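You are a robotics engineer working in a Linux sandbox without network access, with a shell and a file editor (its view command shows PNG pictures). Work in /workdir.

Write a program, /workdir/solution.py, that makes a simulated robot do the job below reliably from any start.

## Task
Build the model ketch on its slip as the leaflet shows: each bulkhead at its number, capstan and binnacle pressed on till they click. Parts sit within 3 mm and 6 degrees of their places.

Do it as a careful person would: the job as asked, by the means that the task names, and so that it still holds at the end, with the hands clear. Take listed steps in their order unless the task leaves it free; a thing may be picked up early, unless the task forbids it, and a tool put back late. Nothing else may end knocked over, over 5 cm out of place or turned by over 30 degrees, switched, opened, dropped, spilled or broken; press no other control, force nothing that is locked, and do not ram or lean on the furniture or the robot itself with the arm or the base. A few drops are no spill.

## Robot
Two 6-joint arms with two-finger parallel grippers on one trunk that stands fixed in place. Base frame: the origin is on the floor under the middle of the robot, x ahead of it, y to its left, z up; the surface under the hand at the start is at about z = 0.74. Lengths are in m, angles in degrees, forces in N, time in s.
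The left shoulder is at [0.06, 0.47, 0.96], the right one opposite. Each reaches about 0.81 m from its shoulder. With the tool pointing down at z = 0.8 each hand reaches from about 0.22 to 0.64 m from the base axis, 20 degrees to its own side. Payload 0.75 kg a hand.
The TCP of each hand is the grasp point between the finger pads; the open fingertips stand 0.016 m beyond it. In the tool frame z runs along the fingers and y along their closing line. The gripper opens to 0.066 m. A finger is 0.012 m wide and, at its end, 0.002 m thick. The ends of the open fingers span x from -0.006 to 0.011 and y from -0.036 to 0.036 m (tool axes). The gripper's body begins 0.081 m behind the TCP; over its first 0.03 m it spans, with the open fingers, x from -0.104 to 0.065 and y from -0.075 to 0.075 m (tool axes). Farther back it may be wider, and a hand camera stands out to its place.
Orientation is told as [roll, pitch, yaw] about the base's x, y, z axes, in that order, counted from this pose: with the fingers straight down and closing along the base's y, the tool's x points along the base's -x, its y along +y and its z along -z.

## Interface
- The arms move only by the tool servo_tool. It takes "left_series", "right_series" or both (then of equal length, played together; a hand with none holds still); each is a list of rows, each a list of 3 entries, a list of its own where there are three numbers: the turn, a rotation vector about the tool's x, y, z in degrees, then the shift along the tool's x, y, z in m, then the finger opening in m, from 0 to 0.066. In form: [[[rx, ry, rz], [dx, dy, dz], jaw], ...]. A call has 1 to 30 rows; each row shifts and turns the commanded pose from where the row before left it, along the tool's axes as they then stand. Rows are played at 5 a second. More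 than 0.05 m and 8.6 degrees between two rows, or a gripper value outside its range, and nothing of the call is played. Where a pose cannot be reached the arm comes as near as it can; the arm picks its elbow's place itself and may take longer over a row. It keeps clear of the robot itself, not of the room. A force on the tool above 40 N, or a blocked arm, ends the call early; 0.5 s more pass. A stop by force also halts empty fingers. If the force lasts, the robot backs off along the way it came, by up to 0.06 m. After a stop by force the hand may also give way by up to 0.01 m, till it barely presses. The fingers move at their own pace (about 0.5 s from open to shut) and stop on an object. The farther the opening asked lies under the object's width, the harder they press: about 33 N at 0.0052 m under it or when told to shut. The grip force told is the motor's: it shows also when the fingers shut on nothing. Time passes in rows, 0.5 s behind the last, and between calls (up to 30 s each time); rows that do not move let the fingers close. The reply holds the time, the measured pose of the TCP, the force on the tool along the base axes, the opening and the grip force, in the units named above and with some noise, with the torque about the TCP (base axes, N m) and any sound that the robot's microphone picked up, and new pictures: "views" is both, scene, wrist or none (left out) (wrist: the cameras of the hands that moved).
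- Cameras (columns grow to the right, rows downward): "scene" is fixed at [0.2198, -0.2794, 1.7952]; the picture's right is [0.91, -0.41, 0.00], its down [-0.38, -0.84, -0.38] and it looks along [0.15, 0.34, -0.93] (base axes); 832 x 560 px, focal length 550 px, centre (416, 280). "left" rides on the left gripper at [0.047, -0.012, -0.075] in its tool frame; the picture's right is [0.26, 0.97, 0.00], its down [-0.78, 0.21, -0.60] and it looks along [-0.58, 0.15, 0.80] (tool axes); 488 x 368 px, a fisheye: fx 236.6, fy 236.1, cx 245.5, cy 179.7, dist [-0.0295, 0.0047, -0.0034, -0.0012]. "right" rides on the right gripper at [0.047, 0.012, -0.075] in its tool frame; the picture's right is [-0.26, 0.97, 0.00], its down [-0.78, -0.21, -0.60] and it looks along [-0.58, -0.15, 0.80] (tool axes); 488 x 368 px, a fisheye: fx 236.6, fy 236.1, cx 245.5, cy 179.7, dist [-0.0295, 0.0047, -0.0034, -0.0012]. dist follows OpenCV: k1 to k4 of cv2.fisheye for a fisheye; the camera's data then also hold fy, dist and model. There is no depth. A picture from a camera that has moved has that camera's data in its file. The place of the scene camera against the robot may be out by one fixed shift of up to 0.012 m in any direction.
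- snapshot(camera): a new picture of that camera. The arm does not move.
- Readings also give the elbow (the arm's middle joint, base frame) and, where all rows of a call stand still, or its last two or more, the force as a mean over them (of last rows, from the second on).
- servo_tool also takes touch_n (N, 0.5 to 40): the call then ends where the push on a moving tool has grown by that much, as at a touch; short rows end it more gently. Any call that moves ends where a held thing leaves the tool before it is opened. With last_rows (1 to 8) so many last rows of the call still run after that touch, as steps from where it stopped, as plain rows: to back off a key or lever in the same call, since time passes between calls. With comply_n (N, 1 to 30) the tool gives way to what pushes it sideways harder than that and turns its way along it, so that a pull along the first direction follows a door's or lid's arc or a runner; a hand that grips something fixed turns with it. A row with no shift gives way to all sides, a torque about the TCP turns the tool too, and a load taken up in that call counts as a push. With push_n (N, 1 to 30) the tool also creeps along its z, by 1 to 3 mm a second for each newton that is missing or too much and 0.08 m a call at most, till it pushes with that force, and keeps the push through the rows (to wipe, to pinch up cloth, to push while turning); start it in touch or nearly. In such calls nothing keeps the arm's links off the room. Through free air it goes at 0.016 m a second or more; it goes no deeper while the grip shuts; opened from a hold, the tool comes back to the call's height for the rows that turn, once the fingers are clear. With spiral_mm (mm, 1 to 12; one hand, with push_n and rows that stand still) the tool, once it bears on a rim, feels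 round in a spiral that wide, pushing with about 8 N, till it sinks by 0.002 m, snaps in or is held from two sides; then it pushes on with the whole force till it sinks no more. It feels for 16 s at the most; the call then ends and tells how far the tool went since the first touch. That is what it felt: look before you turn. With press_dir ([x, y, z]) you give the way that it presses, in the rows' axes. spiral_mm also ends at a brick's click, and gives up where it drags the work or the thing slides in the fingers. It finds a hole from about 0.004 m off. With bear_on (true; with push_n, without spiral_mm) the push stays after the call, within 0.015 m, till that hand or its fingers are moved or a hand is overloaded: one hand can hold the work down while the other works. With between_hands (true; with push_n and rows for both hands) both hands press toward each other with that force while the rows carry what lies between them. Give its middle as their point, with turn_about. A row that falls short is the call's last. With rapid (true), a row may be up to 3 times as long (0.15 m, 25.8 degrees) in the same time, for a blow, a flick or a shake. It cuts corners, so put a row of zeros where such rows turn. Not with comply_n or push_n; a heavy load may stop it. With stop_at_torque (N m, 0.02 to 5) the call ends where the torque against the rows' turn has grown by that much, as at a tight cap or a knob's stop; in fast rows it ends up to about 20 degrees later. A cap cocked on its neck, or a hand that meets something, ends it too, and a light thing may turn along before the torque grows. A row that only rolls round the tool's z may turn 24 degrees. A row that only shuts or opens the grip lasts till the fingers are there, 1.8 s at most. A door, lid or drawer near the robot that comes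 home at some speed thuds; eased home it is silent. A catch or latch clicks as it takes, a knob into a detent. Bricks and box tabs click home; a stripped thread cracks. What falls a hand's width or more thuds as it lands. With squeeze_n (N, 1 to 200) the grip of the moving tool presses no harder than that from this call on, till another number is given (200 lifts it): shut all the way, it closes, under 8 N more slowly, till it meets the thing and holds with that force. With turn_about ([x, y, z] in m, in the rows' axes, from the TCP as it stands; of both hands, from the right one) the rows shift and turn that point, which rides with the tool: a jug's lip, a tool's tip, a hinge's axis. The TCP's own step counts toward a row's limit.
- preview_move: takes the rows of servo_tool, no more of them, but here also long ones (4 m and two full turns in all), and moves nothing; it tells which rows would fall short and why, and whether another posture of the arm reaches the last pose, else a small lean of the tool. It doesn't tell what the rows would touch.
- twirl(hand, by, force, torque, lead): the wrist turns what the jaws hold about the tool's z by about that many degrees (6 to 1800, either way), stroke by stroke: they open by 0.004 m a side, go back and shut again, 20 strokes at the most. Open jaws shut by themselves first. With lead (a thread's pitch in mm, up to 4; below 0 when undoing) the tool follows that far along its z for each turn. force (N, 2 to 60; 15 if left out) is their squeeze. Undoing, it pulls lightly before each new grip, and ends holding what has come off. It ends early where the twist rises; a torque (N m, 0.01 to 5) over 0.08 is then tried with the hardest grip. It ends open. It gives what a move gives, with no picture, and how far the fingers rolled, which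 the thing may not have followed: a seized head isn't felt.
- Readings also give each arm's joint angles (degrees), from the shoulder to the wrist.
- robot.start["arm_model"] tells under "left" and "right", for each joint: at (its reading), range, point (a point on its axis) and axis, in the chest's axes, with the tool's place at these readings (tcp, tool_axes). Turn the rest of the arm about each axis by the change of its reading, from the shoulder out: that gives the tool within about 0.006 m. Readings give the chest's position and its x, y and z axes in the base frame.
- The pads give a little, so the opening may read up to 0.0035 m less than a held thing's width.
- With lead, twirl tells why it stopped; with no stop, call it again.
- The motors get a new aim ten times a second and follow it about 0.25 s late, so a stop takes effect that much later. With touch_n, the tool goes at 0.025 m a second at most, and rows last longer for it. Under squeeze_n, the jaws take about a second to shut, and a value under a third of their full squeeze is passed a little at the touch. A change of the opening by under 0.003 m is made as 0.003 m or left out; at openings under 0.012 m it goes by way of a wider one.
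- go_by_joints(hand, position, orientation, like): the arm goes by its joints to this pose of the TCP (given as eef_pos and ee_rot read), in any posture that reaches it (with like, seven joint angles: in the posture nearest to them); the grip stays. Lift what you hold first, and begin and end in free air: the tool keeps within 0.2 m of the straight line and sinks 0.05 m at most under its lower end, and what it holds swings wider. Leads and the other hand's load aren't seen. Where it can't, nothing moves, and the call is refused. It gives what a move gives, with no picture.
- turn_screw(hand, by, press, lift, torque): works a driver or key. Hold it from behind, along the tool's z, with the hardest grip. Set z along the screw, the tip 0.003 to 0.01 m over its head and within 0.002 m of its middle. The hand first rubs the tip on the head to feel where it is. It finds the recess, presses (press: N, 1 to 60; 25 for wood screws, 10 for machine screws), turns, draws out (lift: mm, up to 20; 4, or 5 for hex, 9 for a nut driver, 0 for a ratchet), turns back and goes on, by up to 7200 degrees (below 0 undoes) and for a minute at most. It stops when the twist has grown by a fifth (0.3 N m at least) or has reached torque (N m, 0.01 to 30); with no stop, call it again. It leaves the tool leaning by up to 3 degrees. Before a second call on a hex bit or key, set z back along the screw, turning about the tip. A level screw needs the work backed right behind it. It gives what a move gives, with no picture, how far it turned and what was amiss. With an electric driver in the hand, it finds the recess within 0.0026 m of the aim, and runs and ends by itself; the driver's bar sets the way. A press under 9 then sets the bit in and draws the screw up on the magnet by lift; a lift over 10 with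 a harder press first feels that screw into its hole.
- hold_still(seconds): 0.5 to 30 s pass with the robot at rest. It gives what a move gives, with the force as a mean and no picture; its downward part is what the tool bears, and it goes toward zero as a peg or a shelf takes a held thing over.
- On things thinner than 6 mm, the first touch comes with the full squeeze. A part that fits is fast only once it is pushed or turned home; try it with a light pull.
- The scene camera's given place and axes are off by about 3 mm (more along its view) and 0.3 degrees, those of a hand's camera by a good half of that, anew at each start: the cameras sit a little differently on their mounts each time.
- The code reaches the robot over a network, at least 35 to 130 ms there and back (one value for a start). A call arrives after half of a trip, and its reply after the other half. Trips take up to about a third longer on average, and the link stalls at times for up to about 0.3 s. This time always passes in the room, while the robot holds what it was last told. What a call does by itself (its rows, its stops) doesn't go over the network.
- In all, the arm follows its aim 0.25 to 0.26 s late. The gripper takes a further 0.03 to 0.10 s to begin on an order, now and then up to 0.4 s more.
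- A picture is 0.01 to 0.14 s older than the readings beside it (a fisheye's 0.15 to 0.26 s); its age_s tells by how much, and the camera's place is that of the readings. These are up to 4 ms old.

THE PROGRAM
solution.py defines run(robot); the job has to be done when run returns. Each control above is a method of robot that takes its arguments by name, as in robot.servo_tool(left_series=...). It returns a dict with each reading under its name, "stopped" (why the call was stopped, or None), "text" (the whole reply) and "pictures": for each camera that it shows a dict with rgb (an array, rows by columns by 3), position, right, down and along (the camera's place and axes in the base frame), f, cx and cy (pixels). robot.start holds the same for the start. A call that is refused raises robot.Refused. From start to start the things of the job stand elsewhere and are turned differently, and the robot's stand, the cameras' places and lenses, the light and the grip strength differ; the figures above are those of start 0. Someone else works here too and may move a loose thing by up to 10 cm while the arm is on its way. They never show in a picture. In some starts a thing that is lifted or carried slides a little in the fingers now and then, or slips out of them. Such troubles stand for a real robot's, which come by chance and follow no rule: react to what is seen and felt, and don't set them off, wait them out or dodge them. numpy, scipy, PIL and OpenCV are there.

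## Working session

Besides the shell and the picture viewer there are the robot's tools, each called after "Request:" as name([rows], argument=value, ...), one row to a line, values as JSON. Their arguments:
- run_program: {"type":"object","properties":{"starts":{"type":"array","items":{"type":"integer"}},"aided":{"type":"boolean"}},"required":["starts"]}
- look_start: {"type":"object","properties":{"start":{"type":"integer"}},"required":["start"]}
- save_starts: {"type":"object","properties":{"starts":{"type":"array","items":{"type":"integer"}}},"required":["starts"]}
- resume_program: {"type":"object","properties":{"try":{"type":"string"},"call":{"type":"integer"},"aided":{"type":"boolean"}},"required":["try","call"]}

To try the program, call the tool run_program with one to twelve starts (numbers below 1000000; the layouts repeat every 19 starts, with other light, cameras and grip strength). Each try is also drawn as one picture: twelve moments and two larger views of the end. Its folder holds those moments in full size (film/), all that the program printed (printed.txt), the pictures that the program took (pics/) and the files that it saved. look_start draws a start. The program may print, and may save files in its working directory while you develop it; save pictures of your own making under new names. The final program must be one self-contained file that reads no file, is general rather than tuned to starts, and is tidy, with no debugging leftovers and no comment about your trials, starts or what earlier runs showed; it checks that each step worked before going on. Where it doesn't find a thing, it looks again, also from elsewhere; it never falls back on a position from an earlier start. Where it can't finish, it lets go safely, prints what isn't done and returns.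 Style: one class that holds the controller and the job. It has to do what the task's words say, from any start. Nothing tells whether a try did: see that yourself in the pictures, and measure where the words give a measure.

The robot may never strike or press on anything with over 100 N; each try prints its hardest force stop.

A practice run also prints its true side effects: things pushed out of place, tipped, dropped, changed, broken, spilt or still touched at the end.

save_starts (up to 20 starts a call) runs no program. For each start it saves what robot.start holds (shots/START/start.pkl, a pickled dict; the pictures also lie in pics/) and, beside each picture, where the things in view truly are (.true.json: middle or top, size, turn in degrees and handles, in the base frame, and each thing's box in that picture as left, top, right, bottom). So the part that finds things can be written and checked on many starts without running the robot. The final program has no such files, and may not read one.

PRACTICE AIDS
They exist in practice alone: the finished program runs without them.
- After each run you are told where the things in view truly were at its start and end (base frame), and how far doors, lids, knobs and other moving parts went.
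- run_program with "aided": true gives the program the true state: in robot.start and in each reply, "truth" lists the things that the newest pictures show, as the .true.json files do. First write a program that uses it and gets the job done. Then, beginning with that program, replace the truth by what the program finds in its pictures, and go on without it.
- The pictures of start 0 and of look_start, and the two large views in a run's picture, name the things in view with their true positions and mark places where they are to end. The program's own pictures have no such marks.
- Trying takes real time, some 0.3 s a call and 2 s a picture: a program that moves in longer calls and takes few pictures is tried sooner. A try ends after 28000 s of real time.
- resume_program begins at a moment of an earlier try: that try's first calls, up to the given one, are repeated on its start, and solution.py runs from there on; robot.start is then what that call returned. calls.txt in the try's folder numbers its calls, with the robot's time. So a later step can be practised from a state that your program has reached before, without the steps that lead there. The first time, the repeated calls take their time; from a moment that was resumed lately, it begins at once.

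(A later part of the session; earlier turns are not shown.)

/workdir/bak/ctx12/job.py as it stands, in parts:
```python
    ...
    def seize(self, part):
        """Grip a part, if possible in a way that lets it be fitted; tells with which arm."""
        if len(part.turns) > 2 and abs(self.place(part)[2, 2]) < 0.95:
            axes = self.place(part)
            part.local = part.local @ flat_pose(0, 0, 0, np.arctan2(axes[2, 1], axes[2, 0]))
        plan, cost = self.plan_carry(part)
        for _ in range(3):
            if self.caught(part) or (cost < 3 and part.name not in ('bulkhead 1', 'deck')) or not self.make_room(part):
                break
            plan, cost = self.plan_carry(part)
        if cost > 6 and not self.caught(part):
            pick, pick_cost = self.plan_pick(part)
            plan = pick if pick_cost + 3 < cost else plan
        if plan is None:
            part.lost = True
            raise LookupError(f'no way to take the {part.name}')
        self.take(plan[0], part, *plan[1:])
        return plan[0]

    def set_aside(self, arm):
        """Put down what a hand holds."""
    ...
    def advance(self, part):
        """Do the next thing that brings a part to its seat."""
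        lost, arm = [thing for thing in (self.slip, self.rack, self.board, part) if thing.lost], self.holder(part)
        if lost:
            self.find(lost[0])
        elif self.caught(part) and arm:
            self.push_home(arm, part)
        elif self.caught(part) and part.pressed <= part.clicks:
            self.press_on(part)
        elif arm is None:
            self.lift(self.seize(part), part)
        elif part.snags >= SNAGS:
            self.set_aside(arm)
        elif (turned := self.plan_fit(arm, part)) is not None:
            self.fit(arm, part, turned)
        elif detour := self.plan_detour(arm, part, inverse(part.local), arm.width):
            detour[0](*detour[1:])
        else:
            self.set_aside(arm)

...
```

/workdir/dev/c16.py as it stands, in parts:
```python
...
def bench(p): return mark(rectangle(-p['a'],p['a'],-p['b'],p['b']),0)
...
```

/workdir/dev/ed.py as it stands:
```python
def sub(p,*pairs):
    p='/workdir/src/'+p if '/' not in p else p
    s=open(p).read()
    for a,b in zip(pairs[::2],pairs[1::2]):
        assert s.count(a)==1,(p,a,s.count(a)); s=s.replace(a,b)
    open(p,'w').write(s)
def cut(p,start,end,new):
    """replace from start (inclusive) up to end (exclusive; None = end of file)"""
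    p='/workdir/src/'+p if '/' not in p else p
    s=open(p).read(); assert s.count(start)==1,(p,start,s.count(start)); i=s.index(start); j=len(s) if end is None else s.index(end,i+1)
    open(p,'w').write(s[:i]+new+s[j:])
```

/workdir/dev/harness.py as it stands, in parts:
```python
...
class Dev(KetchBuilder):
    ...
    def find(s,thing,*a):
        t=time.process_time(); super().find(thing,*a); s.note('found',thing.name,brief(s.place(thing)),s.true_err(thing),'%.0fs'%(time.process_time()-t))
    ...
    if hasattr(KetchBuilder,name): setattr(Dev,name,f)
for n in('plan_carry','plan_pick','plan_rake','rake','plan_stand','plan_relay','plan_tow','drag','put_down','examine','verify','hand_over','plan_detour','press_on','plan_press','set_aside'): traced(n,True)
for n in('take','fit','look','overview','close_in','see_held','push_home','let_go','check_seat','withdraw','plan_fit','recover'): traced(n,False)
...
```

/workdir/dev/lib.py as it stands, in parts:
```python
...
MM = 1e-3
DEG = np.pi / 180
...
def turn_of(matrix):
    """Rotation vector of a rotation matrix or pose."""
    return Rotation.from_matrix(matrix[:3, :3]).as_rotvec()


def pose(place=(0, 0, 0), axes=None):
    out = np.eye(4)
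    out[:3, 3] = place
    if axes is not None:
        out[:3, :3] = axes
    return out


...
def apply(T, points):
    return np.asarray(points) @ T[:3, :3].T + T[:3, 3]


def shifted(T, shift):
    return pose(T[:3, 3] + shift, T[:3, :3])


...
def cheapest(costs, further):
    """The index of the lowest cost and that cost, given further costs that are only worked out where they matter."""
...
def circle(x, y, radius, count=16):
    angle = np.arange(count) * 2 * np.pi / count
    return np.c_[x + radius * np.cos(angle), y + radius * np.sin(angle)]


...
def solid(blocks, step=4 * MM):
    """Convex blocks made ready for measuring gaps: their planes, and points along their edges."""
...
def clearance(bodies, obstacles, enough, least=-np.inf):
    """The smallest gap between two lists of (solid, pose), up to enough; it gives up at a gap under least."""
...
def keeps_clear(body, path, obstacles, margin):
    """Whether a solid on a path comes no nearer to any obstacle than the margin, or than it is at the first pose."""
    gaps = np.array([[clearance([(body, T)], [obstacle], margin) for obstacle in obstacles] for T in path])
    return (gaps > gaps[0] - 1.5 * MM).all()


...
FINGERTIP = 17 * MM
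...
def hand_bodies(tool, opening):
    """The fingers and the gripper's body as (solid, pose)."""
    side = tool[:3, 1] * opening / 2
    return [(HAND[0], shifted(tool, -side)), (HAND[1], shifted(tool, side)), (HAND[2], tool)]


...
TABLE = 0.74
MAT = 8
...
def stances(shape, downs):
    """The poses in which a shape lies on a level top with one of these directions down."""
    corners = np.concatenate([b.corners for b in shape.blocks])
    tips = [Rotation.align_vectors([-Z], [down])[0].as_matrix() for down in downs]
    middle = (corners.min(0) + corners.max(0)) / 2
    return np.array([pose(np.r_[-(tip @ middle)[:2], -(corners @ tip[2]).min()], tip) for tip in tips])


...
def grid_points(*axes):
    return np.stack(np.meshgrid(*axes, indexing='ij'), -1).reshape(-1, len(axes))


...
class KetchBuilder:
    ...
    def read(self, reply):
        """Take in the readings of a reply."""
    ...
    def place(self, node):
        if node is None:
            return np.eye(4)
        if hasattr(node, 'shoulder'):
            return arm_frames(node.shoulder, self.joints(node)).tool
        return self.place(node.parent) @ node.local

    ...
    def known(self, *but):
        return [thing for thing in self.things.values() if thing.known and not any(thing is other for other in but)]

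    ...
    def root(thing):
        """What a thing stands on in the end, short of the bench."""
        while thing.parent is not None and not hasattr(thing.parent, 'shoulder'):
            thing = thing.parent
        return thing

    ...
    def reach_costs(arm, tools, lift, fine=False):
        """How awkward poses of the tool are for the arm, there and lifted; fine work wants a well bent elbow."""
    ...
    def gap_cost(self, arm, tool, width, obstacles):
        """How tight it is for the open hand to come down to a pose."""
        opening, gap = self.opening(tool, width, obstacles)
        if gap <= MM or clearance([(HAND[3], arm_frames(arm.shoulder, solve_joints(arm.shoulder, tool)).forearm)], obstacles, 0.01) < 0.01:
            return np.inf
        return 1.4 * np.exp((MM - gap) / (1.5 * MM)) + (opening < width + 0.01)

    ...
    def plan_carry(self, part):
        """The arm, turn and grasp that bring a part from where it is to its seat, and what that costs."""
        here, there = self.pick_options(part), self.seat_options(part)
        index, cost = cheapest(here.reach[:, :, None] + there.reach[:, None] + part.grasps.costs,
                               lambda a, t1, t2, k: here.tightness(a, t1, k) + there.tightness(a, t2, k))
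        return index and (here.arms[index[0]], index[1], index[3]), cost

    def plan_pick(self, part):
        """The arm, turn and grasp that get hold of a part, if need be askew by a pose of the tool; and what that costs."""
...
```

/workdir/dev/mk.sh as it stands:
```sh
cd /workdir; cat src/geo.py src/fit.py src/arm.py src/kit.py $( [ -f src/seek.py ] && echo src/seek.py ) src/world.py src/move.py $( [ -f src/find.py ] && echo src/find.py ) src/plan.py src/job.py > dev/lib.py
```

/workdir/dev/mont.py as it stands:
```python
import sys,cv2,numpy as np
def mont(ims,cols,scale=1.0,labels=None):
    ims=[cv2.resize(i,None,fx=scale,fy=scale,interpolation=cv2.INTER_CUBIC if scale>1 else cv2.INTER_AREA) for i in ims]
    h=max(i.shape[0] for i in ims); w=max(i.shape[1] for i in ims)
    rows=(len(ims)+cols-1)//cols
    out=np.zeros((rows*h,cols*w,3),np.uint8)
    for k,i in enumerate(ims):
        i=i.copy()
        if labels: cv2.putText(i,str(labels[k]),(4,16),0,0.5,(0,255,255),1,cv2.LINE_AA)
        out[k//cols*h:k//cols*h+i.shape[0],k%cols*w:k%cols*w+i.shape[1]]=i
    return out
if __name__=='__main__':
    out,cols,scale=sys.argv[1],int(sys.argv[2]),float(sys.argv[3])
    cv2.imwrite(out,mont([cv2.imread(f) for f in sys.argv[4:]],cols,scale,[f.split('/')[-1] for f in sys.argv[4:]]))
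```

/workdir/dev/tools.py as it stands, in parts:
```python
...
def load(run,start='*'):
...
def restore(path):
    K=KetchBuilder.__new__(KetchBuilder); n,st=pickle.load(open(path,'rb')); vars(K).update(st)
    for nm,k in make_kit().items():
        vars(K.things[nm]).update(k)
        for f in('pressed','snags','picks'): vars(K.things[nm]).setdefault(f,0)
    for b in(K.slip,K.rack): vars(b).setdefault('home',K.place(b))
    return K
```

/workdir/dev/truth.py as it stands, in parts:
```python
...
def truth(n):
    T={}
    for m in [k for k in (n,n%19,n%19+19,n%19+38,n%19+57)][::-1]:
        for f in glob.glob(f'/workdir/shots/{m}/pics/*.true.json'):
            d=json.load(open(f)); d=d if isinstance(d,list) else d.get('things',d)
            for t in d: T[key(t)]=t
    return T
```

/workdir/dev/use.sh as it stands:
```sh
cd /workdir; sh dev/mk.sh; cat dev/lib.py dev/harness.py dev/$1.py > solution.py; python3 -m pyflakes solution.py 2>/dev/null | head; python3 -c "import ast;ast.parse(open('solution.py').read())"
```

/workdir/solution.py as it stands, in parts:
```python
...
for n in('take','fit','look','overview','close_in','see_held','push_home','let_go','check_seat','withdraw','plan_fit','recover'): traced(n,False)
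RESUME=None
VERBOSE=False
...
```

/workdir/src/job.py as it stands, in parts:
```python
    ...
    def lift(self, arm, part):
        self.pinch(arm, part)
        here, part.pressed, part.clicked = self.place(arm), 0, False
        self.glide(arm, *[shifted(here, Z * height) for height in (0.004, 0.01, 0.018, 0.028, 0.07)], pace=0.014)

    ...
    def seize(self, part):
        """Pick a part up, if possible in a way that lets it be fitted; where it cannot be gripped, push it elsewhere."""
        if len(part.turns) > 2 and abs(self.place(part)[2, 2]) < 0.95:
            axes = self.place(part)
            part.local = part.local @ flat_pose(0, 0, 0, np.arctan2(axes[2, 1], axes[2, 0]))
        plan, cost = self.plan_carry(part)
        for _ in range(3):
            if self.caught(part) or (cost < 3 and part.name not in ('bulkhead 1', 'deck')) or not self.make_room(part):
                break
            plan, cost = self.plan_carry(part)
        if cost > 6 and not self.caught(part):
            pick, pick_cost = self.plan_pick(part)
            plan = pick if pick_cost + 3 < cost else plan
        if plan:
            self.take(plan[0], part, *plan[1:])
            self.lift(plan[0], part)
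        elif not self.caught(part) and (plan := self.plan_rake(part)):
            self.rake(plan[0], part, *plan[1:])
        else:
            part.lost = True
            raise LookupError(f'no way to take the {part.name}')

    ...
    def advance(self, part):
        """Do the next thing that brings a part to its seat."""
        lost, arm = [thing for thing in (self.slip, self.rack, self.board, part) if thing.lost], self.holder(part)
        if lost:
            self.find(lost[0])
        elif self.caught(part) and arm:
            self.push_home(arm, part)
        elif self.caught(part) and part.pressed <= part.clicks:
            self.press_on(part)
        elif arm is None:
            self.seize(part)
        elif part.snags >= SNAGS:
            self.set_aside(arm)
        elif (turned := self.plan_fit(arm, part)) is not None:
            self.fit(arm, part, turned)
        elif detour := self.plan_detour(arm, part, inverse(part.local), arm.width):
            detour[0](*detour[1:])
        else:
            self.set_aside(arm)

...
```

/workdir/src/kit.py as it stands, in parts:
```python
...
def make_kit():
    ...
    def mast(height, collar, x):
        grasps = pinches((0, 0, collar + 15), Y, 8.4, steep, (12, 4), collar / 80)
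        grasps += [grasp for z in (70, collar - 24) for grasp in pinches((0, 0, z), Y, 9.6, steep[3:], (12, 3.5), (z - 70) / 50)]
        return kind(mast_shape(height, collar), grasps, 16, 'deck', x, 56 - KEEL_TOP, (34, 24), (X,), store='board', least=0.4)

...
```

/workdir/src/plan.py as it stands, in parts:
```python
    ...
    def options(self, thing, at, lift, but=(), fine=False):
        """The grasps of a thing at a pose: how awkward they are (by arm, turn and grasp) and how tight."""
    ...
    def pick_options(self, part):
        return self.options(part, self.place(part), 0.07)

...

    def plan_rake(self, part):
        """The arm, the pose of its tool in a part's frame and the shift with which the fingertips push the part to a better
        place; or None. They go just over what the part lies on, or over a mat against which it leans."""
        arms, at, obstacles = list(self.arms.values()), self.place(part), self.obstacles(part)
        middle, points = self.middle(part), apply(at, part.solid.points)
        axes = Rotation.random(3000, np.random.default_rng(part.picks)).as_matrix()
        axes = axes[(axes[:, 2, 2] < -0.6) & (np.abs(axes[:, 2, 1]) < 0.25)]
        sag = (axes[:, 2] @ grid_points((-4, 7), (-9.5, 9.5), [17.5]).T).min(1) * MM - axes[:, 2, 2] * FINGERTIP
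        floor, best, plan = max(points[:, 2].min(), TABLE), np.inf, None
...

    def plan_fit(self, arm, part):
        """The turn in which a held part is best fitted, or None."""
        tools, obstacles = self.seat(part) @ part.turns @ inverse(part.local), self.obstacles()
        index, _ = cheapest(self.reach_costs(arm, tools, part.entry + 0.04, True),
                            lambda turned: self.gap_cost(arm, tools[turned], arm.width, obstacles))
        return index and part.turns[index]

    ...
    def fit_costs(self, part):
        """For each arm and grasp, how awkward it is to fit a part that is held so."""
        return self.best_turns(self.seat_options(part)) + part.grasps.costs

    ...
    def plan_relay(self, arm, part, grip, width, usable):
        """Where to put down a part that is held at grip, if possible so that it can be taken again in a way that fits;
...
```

```bash
cd /workdir/dev && cat > c66.py <<'E'
from tools import *
K=restore('../runs/036_start228/cp_dinghy.pkl'); part=p=K.things['dinghy']; self=K
V=load(36,228); states=[[v for v in V if v.n==n][0].poses['dinghy'] for n in(656,675,695)]
print('bench',K.place(K.bench)[:3,3])
for at in states:
    p.local=at; p.parent=None
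    arms, obstacles = list(self.arms.values()), self.obstacles(part)
    middle, points = self.middle(part), apply(at, part.solid.points)
    print('state',middle,points[:,2].min())
    axes = Rotation.random(3000, np.random.default_rng(part.picks)).as_matrix()
    axes = axes[(axes[:, 2, 2] < -0.6) & (np.abs(axes[:, 2, 1]) < 0.25)]
    sag = (axes[:, 2] @ grid_points((-4, 7), (-9.5, 9.5), [17.5]).T).min(1) * MM - axes[:, 2, 2] * FINGERTIP
    floor=max(points[:, 2].min(), TABLE)
    print(len(axes),sag.min(),sag.max(), 'start gaps',[(t.name,round(clearance([(p.solid,at)],[(t.solid,K.place(t))],.03),4)) for t in K.known(p) if clearance([(p.solid,at)],[(t.solid,K.place(t))],.03)<.03])
    for (x, y), rise in product(circle(0, 0, 1, 16), (2 * MM, (MAT + 2) * MM)):
        way = np.array([x, y, 0])
        path = [shifted(at, way * s + Z * rise) for s in np.arange(0, 0.071, 0.01)]
        if floor + rise > middle[2] + MM: continue
        if not keeps_clear(part.solid, path, obstacles, 4 * MM): print(way,rise,'path'); continue
        tips = middle - way * (((middle - points) @ way).max() + np.array([[[0.009]], [[0.016]]]))
        tools = np.tile(np.eye(4), (2, len(axes), 1, 1))
        tools[..., :3, :3] = axes
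        tools[..., :3, 3] = tips * (1, 1, 0) + np.outer(floor + rise - sag, Z) - axes[:, :, 2] * FINGERTIP
        ends = tools + np.outer(np.r_[way * 0.06, 0], (0, 0, 0, 1))
        c=np.maximum(*self.reach_costs(arms[1], np.array([tools, ends]), 0.05)); ok=np.argwhere(np.isfinite(c))
        cl=[clearance([body for s in np.arange(0, 0.061, 0.015) for body in hand_bodies(shifted(tools[tuple(k)], way * s + Z * 4 * MM), 0.014)],obstacles,5*MM) for k in ok]
        g=[self.gap_cost(arms[1], tools[tuple(k)], 0, obstacles + [(part.solid, at)]) for k in ok]
        print(way,rise,'reach',len(ok),'clear',np.sum(np.array(cl)>=5*MM),'max %.4f'%max(cl,default=-1),'gap',np.isfinite(g).sum())
E
python3 c66.py
```

```text
bench [0.64  0.098 0.74 ]
state [ 0.632 -0.259  0.755] 0.7410860220681477
198 -0.00778085682171566 -0.0008823129737705049 start gaps [('bench', np.float64(0.001)), ('board', np.float64(0.0022)), ('tall mast', np.float64(0.0284))]
[1. 0. 0.] 0.002 path
[1. 0. 0.] 0.01 path
[0.924 0.383 0.   ] 0.002 path
[0.924 0.383 0.   ] 0.01 path
[0.707 0.707 0.   ] 0.002 path
[0.707 0.707 0.   ] 0.01 path
[0.383 0.924 0.   ] 0.002 path
[0.383 0.924 0.   ] 0.01 reach 117 clear 0 max -0.0068 gap 0
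[0. 1. 0.] 0.002 reach 127 clear 0 max -0.0101 gap 0
[0. 1. 0.] 0.01 reach 132 clear 0 max -0.0102 gap 0
[-0.383  0.924  0.   ] 0.002 path
[-0.383  0.924  0.   ] 0.01 reach 135 clear 0 max -0.0032 gap 2
[-0.707  0.707  0.   ] 0.002 path
[-0.707  0.707  0.   ] 0.01 reach 123 clear 0 max 0.0027 gap 0
[-0.924  0.383  0.   ] 0.002 path
[-0.924  0.383  0.   ] 0.01 reach 113 clear 3 max 0.0050 gap 0
[-1.  0.  0.] 0.002 path
[-1.  0.  0.] 0.01 reach 104 clear 2 max 0.0050 gap 0
[-0.924 -0.383  0.   ] 0.002 path
[-0.924 -0.383  0.   ] 0.01 path
[-0.707 -0.707  0.   ] 0.002 path
[-0.707 -0.707  0.   ] 0.01 path
[-0.383 -0.924  0.   ] 0.002 path
[-0.383 -0.924  0.   ] 0.01 path
[-0. -1.  0.] 0.002 reach 112 clear 0 max -0.0085 gap 2
[-0. -1.  0.] 0.01 reach 117 clear 0 max -0.0064 gap 33
[ 0.383 -0.924  0.   ] 0.002 path
[ 0.383 -0.924  0.   ] 0.01 reach 141 clear 0 max 0.0036 gap 46
[ 0.707 -0.707  0.   ] 0.002 path
[ 0.707 -0.707  0.   ] 0.01 path
[ 0.924 -0.383  0.   ] 0.002 path
[ 0.924 -0.383  0.   ] 0.01 path
state [ 0.657 -0.272  0.75 ] 0.7415753189344266
198 -0.00778085682171566 -0.0008823129737705049 start gaps [('bench', np.float64(-0.0068)), ('board', np.float64(0.0102))]
[1. 0. 0.] 0.002 path
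[0.924 0.383 0.   ] 0.002 path
[0.707 0.707 0.   ] 0.002 path
[0.383 0.924 0.   ] 0.002 path
[0. 1. 0.] 0.002 reach 84 clear 0 max -0.0068 gap 2
[-0.383  0.924  0.   ] 0.002 path
[-0.707  0.707  0.   ] 0.002 path
[-0.924  0.383  0.   ] 0.002 path
[-1.  0.  0.] 0.002 path
[-0.924 -0.383  0.   ] 0.002 path
[-0.707 -0.707  0.   ] 0.002 path
[-0.383 -0.924  0.   ] 0.002 path
[-0. -1.  0.] 0.002 reach 89 clear 0 max -0.0124 gap 8
[ 0.383 -0.924  0.   ] 0.002 path
[ 0.707 -0.707  0.   ] 0.002 path
[ 0.924 -0.383  0.   ] 0.002 path
state [ 0.682 -0.298  0.75 ] 0.7404744752516238
198 -0.00778085682171566 -0.0008823129737705049 start gaps [('bench', np.float64(-0.0135))]
[1. 0. 0.] 0.002 path
[1. 0. 0.] 0.01 path
[0.924 0.383 0.   ] 0.002 path
[0.924 0.383 0.   ] 0.01 path
[0.707 0.707 0.   ] 0.002 path
[0.707 0.707 0.   ] 0.01 path
[0.383 0.924 0.   ] 0.002 path
[0.383 0.924 0.   ] 0.01 path
[0. 1. 0.] 0.002 reach 63 clear 0 max -0.0110 gap 0
[0. 1. 0.] 0.01 reach 64 clear 0 max -0.0061 gap 0
[-0.383  0.924  0.   ] 0.002 reach 64 clear 0 max -0.0153 gap 0
[-0.383  0.924  0.   ] 0.01 reach 64 clear 0 max -0.0141 gap 0
[-0.707  0.707  0.   ] 0.002 path
[-0.707  0.707  0.   ] 0.01 reach 61 clear 0 max -0.0179 gap 0
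[-0.924  0.383  0.   ] 0.002 path
[-0.924  0.383  0.   ] 0.01 reach 46 clear 0 max -0.0212 gap 0
[-1.  0.  0.] 0.002 path
[-1.  0.  0.] 0.01 path
[-0.924 -0.383  0.   ] 0.002 path
[-0.924 -0.383  0.   ] 0.01 path
[-0.707 -0.707  0.   ] 0.002 path
[-0.707 -0.707  0.   ] 0.01 reach 52 clear 0 max -0.0144 gap 0
[-0.383 -0.924  0.   ] 0.002 reach 52 clear 0 max -0.0143 gap 0
[-0.383 -0.924  0.   ] 0.01 reach 56 clear 0 max -0.0125 gap 0
[-0. -1.  0.] 0.002 reach 62 clear 0 max -0.0110 gap 0
[-0. -1.  0.] 0.01 reach 63 clear 0 max -0.0061 gap 0
[ 0.383 -0.924  0.   ] 0.002 path
[ 0.383 -0.924  0.   ] 0.01 path
[ 0.707 -0.707  0.   ] 0.002 path
[ 0.707 -0.707  0.   ] 0.01 path
[ 0.924 -0.383  0.   ] 0.002 path
[ 0.924 -0.383  0.   ] 0.01 path
```

```bash
cd /workdir/dev && sed -i 's/(axes\[:, 2, 2\] < -0.6) & (np.abs(axes\[:, 2, 1\]) < 0.25)/axes[:, 2, 2] < -0.7/; s/np.array(\[\[\[0.009\]\], \[\[0.016\]\]\])/np.array([0.008,0.015,0.022])[:,None,None]/; s/(2, len(axes), 1, 1)/(3, len(axes), 1, 1)/; s/for at in states:/for at in states[:1]:/' c66.py && python3 - <<'E'
s=open('c66.py').read()
s=s.replace("'gap',np.isfinite(g).sum())","'gap',np.isfinite(g).sum(),'both',np.sum(np.isfinite(g)&(np.array(cl)>=5*MM)),[(k[0],axes[k[1]][:,2],axes[k[1]][:,1]) for k,a,b in zip(ok,g,cl) if np.isfinite(a) and b>=5*MM][:2])")
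open('c66.py','w').write(s)
E
time python3 c66.py | grep -v path; python3 -c "
import json
for t in json.load(open('/workdir/shots/0/pics/000_scene.true.json')): print(t['name'],t.get('centre'),t.get('size'))
" 2>&1 | head -40
```

```text
bench [0.64  0.098 0.74 ]
state [ 0.632 -0.259  0.755] 0.7410860220681477
415 -0.008683214416204505 -0.0008823129737705049 start gaps [('bench', np.float64(0.001)), ('board', np.float64(0.0022)), ('tall mast', np.float64(0.0284))]
[0.383 0.924 0.   ] 0.01 reach 353 clear 0 max -0.0080 gap 0 both 0 []
[0. 1. 0.] 0.002 reach 377 clear 0 max -0.0087 gap 3 both 0 []
[0. 1. 0.] 0.01 reach 395 clear 0 max -0.0086 gap 15 both 0 []
[-0.383  0.924  0.   ] 0.01 reach 407 clear 0 max -0.0023 gap 10 both 0 []
[-0.707  0.707  0.   ] 0.01 reach 373 clear 0 max 0.0034 gap 3 both 0 []
[-0.924  0.383  0.   ] 0.01 reach 330 clear 5 max 0.0050 gap 0 both 0 []
[-1.  0.  0.] 0.01 reach 301 clear 2 max 0.0050 gap 2 both 0 []
[-0. -1.  0.] 0.002 reach 345 clear 0 max 0.0003 gap 1 both 0 []
[-0. -1.  0.] 0.01 reach 364 clear 0 max 0.0039 gap 118 both 0 []
[ 0.383 -0.924  0.   ] 0.01 reach 417 clear 1 max 0.0050 gap 141 both 1 [(np.int64(2), array([ 0.508, -0.482, -0.714]), array([-0.554, -0.817,  0.158]))]
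Traceback (most recent call last):
  File "<string>", line 3, in <module>
    for t in json.load(open('/workdir/shots/0/pics/000_scene.true.json')): print(t['name'],t.get('centre'),t.get('size'))
                                                                                 ~^^^^^^^^
TypeError: string indices must be integers, not 'str'
real	0m49.737s
user	0m49.480s
sys	0m0.290s
```

```bash
cd /workdir/dev && cat > c67.py <<'E'
from tools import *
K=restore('../runs/036_start228/cp_dinghy.pkl'); p=K.things['dinghy']
V=load(36,228); states=[[v for v in V if v.n==n][0].poses['dinghy'] for n in(656,675,695)]
print([k for k in V[-1].truth], V[-1].truth.get('dinghy'))
K.things['tall mast'].known=False
for sh in(0,.015):
  K.bench.local=shifted(K.bench.local,X*sh)
  for at in states:
    p.local=at; p.parent=None
    r,c=K.plan_carry(p); print(sh,' carry',r and (r[0].name,r[1],r[2]),c)
    r,c=K.plan_pick(p); print('     pick',r and (r[0].name,r[1],r[2],turn_of(r[3][:3,:3])/DEG),c)
E
python3 c67.py; sed -i 's/^V=load/K.bench.local=shifted(K.bench.local,X*.015); V=load/' c66.py; python3 c66.py | grep -v path | cut -c1-220;  python3 -c "
import json
d=json.load(open('/workdir/shots/0/pics/000_scene.true.json')); print(d.keys())
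for t in d['things']: print(t['name'],t.get('centre'),t.get('size'))
" 2>&1 | head -40
```

```text
['slip', 'bulkhead 1', 'bulkhead 2', 'bulkhead 3', 'bulkhead 4', 'bulkhead 5', 'bulkhead 6', 'bulkhead 7', 'deck', 'cabin', 'dinghy', 'short mast', 'tall mast', 'capstan', 'binnacle', 'board', 'rack', 'leaflet', 'yellow cloth', 'teal club t-shirt', 'hut roof'] {'name': 'dinghy', 'centre': [0.679, -0.307, 0.748], 'size': [0.047, 0.025, 0.016], 'yaw': -46.0, 'tilt': 0, 'foot_top_z': [0.74, 0.756]}
0  carry None inf
     pick ('right', np.int64(0), np.int64(41), array([0., 0., 0.])) 1.5265578049612991
0  carry ('right', np.int64(0), np.int64(55)) 2.909674192454714
     pick ('right', np.int64(0), np.int64(52), array([0., 0., 0.])) 1.3767342991905873
0  carry None inf
     pick None inf
0.015  carry None inf
     pick ('right', np.int64(0), np.int64(41), array([0., 0., 0.])) 1.5265578049612991
0.015  carry ('right', np.int64(0), np.int64(9)) 1.9535344655398879
     pick ('right', np.int64(0), np.int64(9), array([0., 0., 0.])) 1.1147312517204448
0.015  carry None inf
     pick ('right', np.int64(1), np.int64(75), array([-13.753,   1.905, -21.913])) 7.679852655097586
bench [0.655 0.098 0.74 ]
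state [ 0.632 -0.259  0.755] 0.7410860220681477
415 -0.008683214416204505 -0.0008823129737705049 start gaps [('bench', np.float64(0.001)), ('board', np.float64(0.0022)), ('tall mast', np.float64(0.0284))]
[0.383 0.924 0.   ] 0.002 reach 340 clear 0 max -0.0081 gap 0 both 0 []
[0.383 0.924 0.   ] 0.01 reach 353 clear 0 max -0.0080 gap 0 both 0 []
[0. 1. 0.] 0.002 reach 377 clear 0 max -0.0087 gap 3 both 0 []
[0. 1. 0.] 0.01 reach 395 clear 0 max -0.0086 gap 15 both 0 []
[-0.383  0.924  0.   ] 0.01 reach 407 clear 0 max -0.0023 gap 10 both 0 []
[-0.707  0.707  0.   ] 0.01 reach 373 clear 0 max 0.0037 gap 3 both 0 []
[-0.924  0.383  0.   ] 0.01 reach 330 clear 5 max 0.0050 gap 0 both 0 []
[-1.  0.  0.] 0.01 reach 301 clear 4 max 0.0050 gap 2 both 0 []
[-0. -1.  0.] 0.002 reach 345 clear 0 max 0.0003 gap 1 both 0 []
[-0. -1.  0.] 0.01 reach 364 clear 0 max 0.0039 gap 124 both 0 []
[ 0.383 -0.924  0.   ] 0.002 reach 399 clear 0 max -0.0007 gap 0 both 0 []
[ 0.383 -0.924  0.   ] 0.01 reach 417 clear 1 max 0.0050 gap 150 both 1 [(np.int64(2), array([ 0.508, -0.482, -0.714]), array([-0.554, -0.817,  0.158]))]
dict_keys(['time_s', 'things'])
keel building slip [0.552, 0.097, 0.791] [0.38, 0.1, 0.102]
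bulkhead [0.426, 0.439, 0.773] [0.006, 0.05, 0.05]
bulkhead [0.558, 0.435, 0.773] [0.006, 0.08, 0.05]
bulkhead [0.338, 0.442, 0.773] [0.006, 0.098, 0.05]
bulkhead [0.602, 0.433, 0.773] [0.006, 0.106, 0.05]
bulkhead [0.47, 0.438, 0.773] [0.006, 0.102, 0.05]
bulkhead [0.382, 0.44, 0.773] [0.006, 0.09, 0.05]
bulkhead [0.514, 0.436, 0.773] [0.006, 0.07, 0.05]
ship deck [0.453, -0.192, 0.76] [0.304, 0.106, 0.024]
ship cabin [0.274, -0.288, 0.758] [0.045, 0.041, 0.026]
dinghy [0.629, -0.266, 0.753] [0.047, 0.025, 0.016]
short mast [0.54, -0.308, 0.816] [0.017, 0.017, 0.136]
tall mast [0.59, -0.308, 0.841] [0.017, 0.017, 0.186]
capstan [0.437, -0.324, 0.761] [0.022, 0.022, 0.026]
binnacle [0.485, -0.292, 0.764] [0.018, 0.018, 0.032]
bulkhead board [0.47, 0.438, 0.75] [0.16, 0.32, 0.021]
```

```bash
cd /workdir/dev && cp ../src/plan.py ../bak/plan_rake.py && cp ../src/job.py ../bak/job_rake.py && cp ../bak/ctx12/job.py ../src/job.py && cat > p1.py <<'E'
from ed import *
cut('plan.py','    def plan_rake(self, part):','    def plan_fit(','''    def plan_clearing(self, part):
        """A loose part that keeps the hands from a part, with the arm, turn and grasp that let it be laid aside; or None."""
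        for other in self.parts:
            if other is part or other.lost or self.root(other) is self.slip or np.linalg.norm(self.middle(other) - self.middle(part)) > 0.2:
                continue
            freed, here = self.options(part, self.place(part), 0.07, [other]), self.pick_options(other)
            downward = -(other.stances[:, None, None] @ other.grasps.poses)[..., 2, 2].min((0, 1))
            index, _ = cheapest(here.reach + np.where(downward > 0.6, other.grasps.costs - 3 * downward, np.inf), here.tightness)
            if index and cheapest(freed.reach + 0.3 * part.grasps.costs, freed.tightness)[1] < 4:
                return other, (here.arms[index[0]], *index[1:])
        return None

''')
sub('job.py','''        """Grip a part, if possible in a way that lets it be fitted; tells with which arm."""''',
'''        """Pick a part up, if possible in a way that lets it be fitted; or first pick up what is in the way."""''',
'''            plan = pick if pick_cost + 3 < cost else plan
''','''            plan = pick if pick_cost + 3 < cost else plan
            if min(cost, pick_cost) > 6:
                part, plan = self.plan_clearing(part) or (part, plan)
''','''        return plan[0]

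    def set_aside''','''        self.lift(plan[0], part)

    def set_aside''','''            self.lift(self.seize(part), part)''','''            self.seize(part)''',
'''        if lost:
            self.find(lost[0])
''','''        busy = [hand for hand in self.arms.values() if hand.held and hand is not arm]
        if lost:
            self.find(lost[0])
        elif busy:
            self.set_aside(busy[0])
''')
sub('/workdir/dev/harness.py',"'plan_rake','rake',","'plan_clearing',")
E
PYTHONPATH=. python3 p1.py && sh mk.sh && cat > c65.py <<'E'
from tools import *
K=restore('../runs/036_start228/cp_dinghy.pkl'); p=K.things['dinghy']
V=load(36,228); states=[[v for v in V if v.n==n][0].poses['dinghy'] for n in(656,675,695)]
for at in states[:2]:
    p.local=at; p.parent=None
    t=time.time(); r=K.plan_clearing(p); print(r and (r[0].name,r[1][0].name,r[1][1:]),'%.1fs'%(time.time()-t))
    m,(arm,tu,k)=r; g=m.grasps.poses[0,k]; print(g)
    t=time.time(); goal,c=K.plan_relay(arm,m,g,.009,K.fit_costs(m)); print(goal,c,goal@g,'%.1fs'%(time.time()-t))
E
python3 c65.py
```

```text
('tall mast', 'right', (np.int64(12), np.int64(44))) 0.3s
[[-0.616  0.    -0.788  0.004]
 [ 0.     1.     0.     0.   ]
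 [ 0.788  0.    -0.616  0.073]
 [ 0.     0.     0.     1.   ]]
[[-0.866 -0.5    0.001  0.357]
 [ 0.5   -0.866  0.    -0.205]
 [ 0.     0.001  1.     0.748]
 [ 0.     0.     0.     1.   ]] 25.08987357961488 [[ 0.534 -0.5    0.682  0.354]
 [-0.307 -0.866 -0.394 -0.203]
 [ 0.788  0.001 -0.616  0.821]
 [ 0.     0.     0.     1.   ]] 7.5s
('tall mast', 'right', (np.int64(12), np.int64(44))) 0.4s
[[-0.616  0.    -0.788  0.004]
 [ 0.     1.     0.     0.   ]
 [ 0.788  0.    -0.616  0.073]
 [ 0.     0.     0.     1.   ]]
[[-0.866 -0.5    0.001  0.357]
 [ 0.5   -0.866  0.    -0.205]
 [ 0.     0.001  1.     0.748]
 [ 0.     0.     0.     1.   ]] 25.08987357961488 [[ 0.534 -0.5    0.682  0.354]
 [-0.307 -0.866 -0.394 -0.203]
 [ 0.788  0.001 -0.616  0.821]
 [ 0.     0.     0.     1.   ]] 7.6s
```

```bash
cd /workdir/dev && cat > p1.py <<'E'
from ed import *
sub('kit.py',"(34, 24), (X,), store","(34, 24), (-X,), store")
E
PYTHONPATH=. python3 p1.py && sh mk.sh && python3 c65.py
```

```text
('tall mast', 'right', (np.int64(12), np.int64(44))) 0.3s
[[-0.616  0.    -0.788  0.004]
 [ 0.     1.     0.     0.   ]
 [ 0.788  0.    -0.616  0.073]
 [ 0.     0.     0.     1.   ]]
[[-0.866 -0.5    0.001  0.357]
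 [ 0.5   -0.866  0.    -0.205]
 [ 0.     0.001  1.     0.748]
 [ 0.     0.     0.     1.   ]] 25.08987357961488 [[ 0.534 -0.5    0.682  0.354]
 [-0.307 -0.866 -0.394 -0.203]
 [ 0.788  0.001 -0.616  0.821]
 [ 0.     0.     0.     1.   ]] 8.0s
('tall mast', 'right', (np.int64(12), np.int64(44))) 0.4s
[[-0.616  0.    -0.788  0.004]
 [ 0.     1.     0.     0.   ]
 [ 0.788  0.    -0.616  0.073]
 [ 0.     0.     0.     1.   ]]
[[-0.866 -0.5    0.001  0.357]
 [ 0.5   -0.866  0.    -0.205]
 [ 0.     0.001  1.     0.748]
 [ 0.     0.     0.     1.   ]] 25.08987357961488 [[ 0.534 -0.5    0.682  0.354]
 [-0.307 -0.866 -0.394 -0.203]
 [ 0.788  0.001 -0.616  0.821]
 [ 0.     0.     0.     1.   ]] 7.7s
```

```bash
cd /workdir/dev && cat > p1.py <<'E'
from ed import *
sub('plan.py',"""            downward = -(other.stances[:, None, None] @ other.grasps.poses)[..., 2, 2].min((0, 1))
""","""            tips = other.stances[:, None] @ other.grasps.poses[0] @ pose(Z * FINGERTIP)
            downward = (-tips[..., 2, 2] * (tips[..., 2, 3] > 4 * MM)).max(0)
""")
E
PYTHONPATH=. python3 p1.py && sh mk.sh && python3 c65.py
```

```text
('tall mast', 'right', (np.int64(11), np.int64(49))) 0.2s
[[-0.423  0.    -0.906  0.012]
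 [ 0.     1.     0.     0.   ]
 [ 0.906  0.    -0.423  0.076]
 [ 0.     0.     0.     1.   ]]
[[-0.    -0.866  0.5    0.31 ]
 [ 0.    -0.5   -0.866 -0.124]
 [ 1.     0.     0.     0.756]
 [ 0.     0.     0.     1.   ]] 3.9225689294507387 [[ 0.453 -0.866 -0.211  0.348]
 [-0.785 -0.5    0.366 -0.189]
 [-0.423  0.    -0.906  0.768]
 [ 0.     0.     0.     1.   ]] 7.3s
('tall mast', 'right', (np.int64(11), np.int64(49))) 0.3s
[[-0.423  0.    -0.906  0.012]
 [ 0.     1.     0.     0.   ]
 [ 0.906  0.    -0.423  0.076]
 [ 0.     0.     0.     1.   ]]
[[-0.    -0.866  0.5    0.31 ]
 [ 0.    -0.5   -0.866 -0.124]
 [ 1.     0.     0.     0.756]
 [ 0.     0.     0.     1.   ]] 3.9225689294507387 [[ 0.453 -0.866 -0.211  0.348]
 [-0.785 -0.5    0.366 -0.189]
 [-0.423  0.    -0.906  0.768]
 [ 0.     0.     0.     1.   ]] 8.0s
```

```bash
cd /workdir && sh dev/use.sh m5 && sed -i "s#^RESUME=None#RESUME='/workdir/runs/036_start228/cp_dinghy.pkl'#" solution.py && grep -n "^RESUME" solution.py
```

```text
2529:RESUME='/workdir/runs/036_start228/cp_dinghy.pkl'
```

Request:
resume_program(try="036_start228", call=652, aided=true)

```text
start 228: the program ran to its end; ended at 2040 s after 331 calls; force stops 0; side effects: none; picture: runs/037_start228/film.png
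truly, at the start (base frame, m): keel building slip middle [0.552, 0.097, 0.791], turned -87.0 degrees; bulkhead middle [0.426, 0.439, 0.773], turned -2.0 degrees; bulkhead middle [0.558, 0.435, 0.773], turned -2.0 degrees; bulkhead middle [0.338, 0.442, 0.773], turned -2.0 degrees; bulkhead middle [0.602, 0.433, 0.773], turned -2.0 degrees; bulkhead middle [0.47, 0.438, 0.773], turned -2.0 degrees; bulkhead middle [0.382, 0.44, 0.773], turned -2.0 degrees; bulkhead middle [0.514, 0.436, 0.773], turned -2.0 degrees; ship deck middle [0.453, -0.192, 0.76], turned 0.0 degrees; ship cabin middle [0.274, -0.288, 0.758], turned -47.0 degrees; dinghy middle [0.629, -0.266, 0.753], turned -90.0 degrees; short mast middle [0.54, -0.308, 0.816], turned -90.0 degrees; tall mast middle [0.59, -0.308, 0.841], turned -90.0 degrees; capstan middle [0.437, -0.324, 0.761], turned -90.0 degrees; binnacle middle [0.485, -0.292, 0.764], turned -90.0 degrees; ship fittings board middle [0.455, -0.24, 0.755], turned -90.0 degrees
truly, at the end (base frame, m): keel building slip middle [0.541, 0.088, 0.791], turned -91.0 degrees; bulkhead middle [0.539, -0.029, 0.801], turned -90.0 degrees; bulkhead middle [0.54, 0.013, 0.801], turned 90.0 degrees; bulkhead middle [0.54, 0.055, 0.801], turned -89.0 degrees; bulkhead middle [0.541, 0.097, 0.801], turned 89.0 degrees; bulkhead middle [0.541, 0.139, 0.801], turned 89.0 degrees; bulkhead middle [0.542, 0.181, 0.801], turned 89.0 degrees; bulkhead middle [0.542, 0.223, 0.801], turned -91.0 degrees; ship deck middle [0.541, 0.09, 0.838], turned -91.0 degrees; ship cabin middle [0.541, 0.125, 0.843], turned -91.0 degrees; dinghy middle [0.541, 0.069, 0.851], turned -91.0 degrees; short mast middle [0.542, 0.16, 0.864], turned -98.0 degrees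; tall mast middle [0.54, 0.034, 0.889], turned -136.0 degrees; capstan middle [0.54, -0.008, 0.843], turned -157.0 degrees; binnacle middle [0.542, 0.202, 0.846], turned -136.0 degrees; bulkhead board middle [0.468, 0.438, 0.75], turned -92.0 degrees
```

```bash
cd /workdir && cut -c1-220 runs/037_start228/log.txt
```

```text
[659] verify bulkhead 5
[666] verify bulkhead 6
[673] review 21 []
[673] == checkpoint review673
[673] == checkpoint dinghy
[673] plan_carry dinghy -> [None inf] 0.1s
[673] plan_pick dinghy -> [None inf] 3.4s
[673] plan_clearing dinghy -> [tall mast [right 11 49]] 0.3s
[674] == checkpoint stuck674
[674] TROUBLE RuntimeError('no free way for the right arm')
[674] plan_carry dinghy -> [None inf] 0.1s
[674] plan_pick dinghy -> [None inf] 3.2s
[674] plan_clearing dinghy -> [tall mast [right 0 51]] 0.2s
[686] set_aside right
[686] plan_relay right tall mast (0.012 0.000 0.074 y0 t65) 0.01 arr -> [(0.405 -0.317 0.756 y-60 t90) 3.52] 3.8s
[686] put_down right tall mast (0.405 -0.317 0.756 y-60 t90)
[698] plan_carry dinghy -> [None inf] 0.1s
[698] plan_pick dinghy -> [[right 0 41 (0.000 0.000 0.000 y0 t0)] 1.58] 0.8s
[710] plan_relay right dinghy (0.000 -0.009 0.013 y90 t45) 0.05 arr -> [(0.404 -0.440 0.747 y90 t33) 25.40] 1.2s
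[710] plan_detour right dinghy (0.000 -0.009 0.013 y90 t45) 0.05 -> None 2.6s
[710] set_aside right
[710] plan_relay right dinghy (0.000 -0.009 0.013 y90 t45) 0.05 arr -> [(0.404 -0.440 0.747 y90 t33) 25.40] 1.2s
[710] put_down right dinghy (0.404 -0.440 0.747 y90 t33)
[725] examine rec dinghy rec (0.396 -0.435 0.766 y-93 t0)
[730] found dinghy (0.401 -0.441 0.741 y-92 t1) [5.7 3.8 1.2] 4s
[730] plan_carry dinghy -> [[right 1 9] 1.43] 0.3s
[761] feel True 6 [ 0.4 -0.1  2. ] q3 69
[770] MOUNTED dinghy [0.2 0.  0.5] [0.  0.1 0.1] sim 1652 cpu 104
[770] == checkpoint short mast
[770] plan_carry short mast -> [[right 11 42] 1.98] 0.8s
[837] feel True 6 [-0.6 -1.  19.9] q3 58
[850] MOUNTED short mast [ 0.2 -0.1  0.4] [ 0.  0. -0.] sim 1773 cpu 133
[850] == checkpoint tall mast
[853] examine rec tall mast rec (0.402 -0.317 0.758 y-60 t90)
[859] found tall mast (0.402 -0.318 0.753 y-151 t88) [2.6 6.5 0.8] 4s
[859] plan_carry tall mast -> [[right 0 75] 2.86] 1.4s
[870] REPLY servo_tool stopped in row 14 (right hand): the held thing left the tool; the commanded pose is now the measured one ['stopped in row 14 (right hand): the held thing left the tool; the commanded pose is now th
[870] TROUBLE RuntimeError('the right arm stopped short: stopped in row 14 (right hand): the held thing left the tool; the commanded pose is now the measured one')
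[875] examine rec tall mast rec (0.398 -0.302 0.758 y-62 t90)
[881] found tall mast (0.399 -0.302 0.753 y-151 t88) [2.  6.7 0.9] 4s
[881] plan_carry tall mast -> [[right 0 79] 2.94] 1.5s
[913] feel True 7 [ 0.2 -0.1 24. ] q3 98
[925] MOUNTED tall mast [-0.1  0.2  0.4] [ 0.4 -0.1 -0. ] sim 1914 cpu 149
[930] review 5 []
[930] == checkpoint review930
[930] home slip [-230.3  -13.9    0.1] [-0.3  3.8 -0.1]
[930] plan_tow (0.551 0.103 0.740 y-87 t0) -> [left (-0.160 0.000 0.055 y-0 t42) arr] 0.1s
[943] home slip [-121.7   18.6  -36.1] [-1.8  5.4 -0.2]
[943] plan_tow (0.551 0.103 0.740 y-87 t0) -> [right (0.165 0.000 0.104 y0 t20) arr] 0.1s
[956] home slip [-34.2 -13.6  -4.4] [-0.3  6.2 -0.2]
[956] plan_tow (0.551 0.103 0.740 y-87 t0) -> [left (-0.160 0.000 0.055 y180 t42) arr] 0.1s
[969] home slip [-25.1 -10.7  -8.2] [-1.1  6.2 -0.2]
[969] plan_tow (0.551 0.103 0.740 y-87 t0) -> [right (0.168 0.000 0.102 y180 t40) arr] 0.1s
[983] UNDONE []
[983] calls 983 pictures 58 sim 2040 real 823 cpu 155
```

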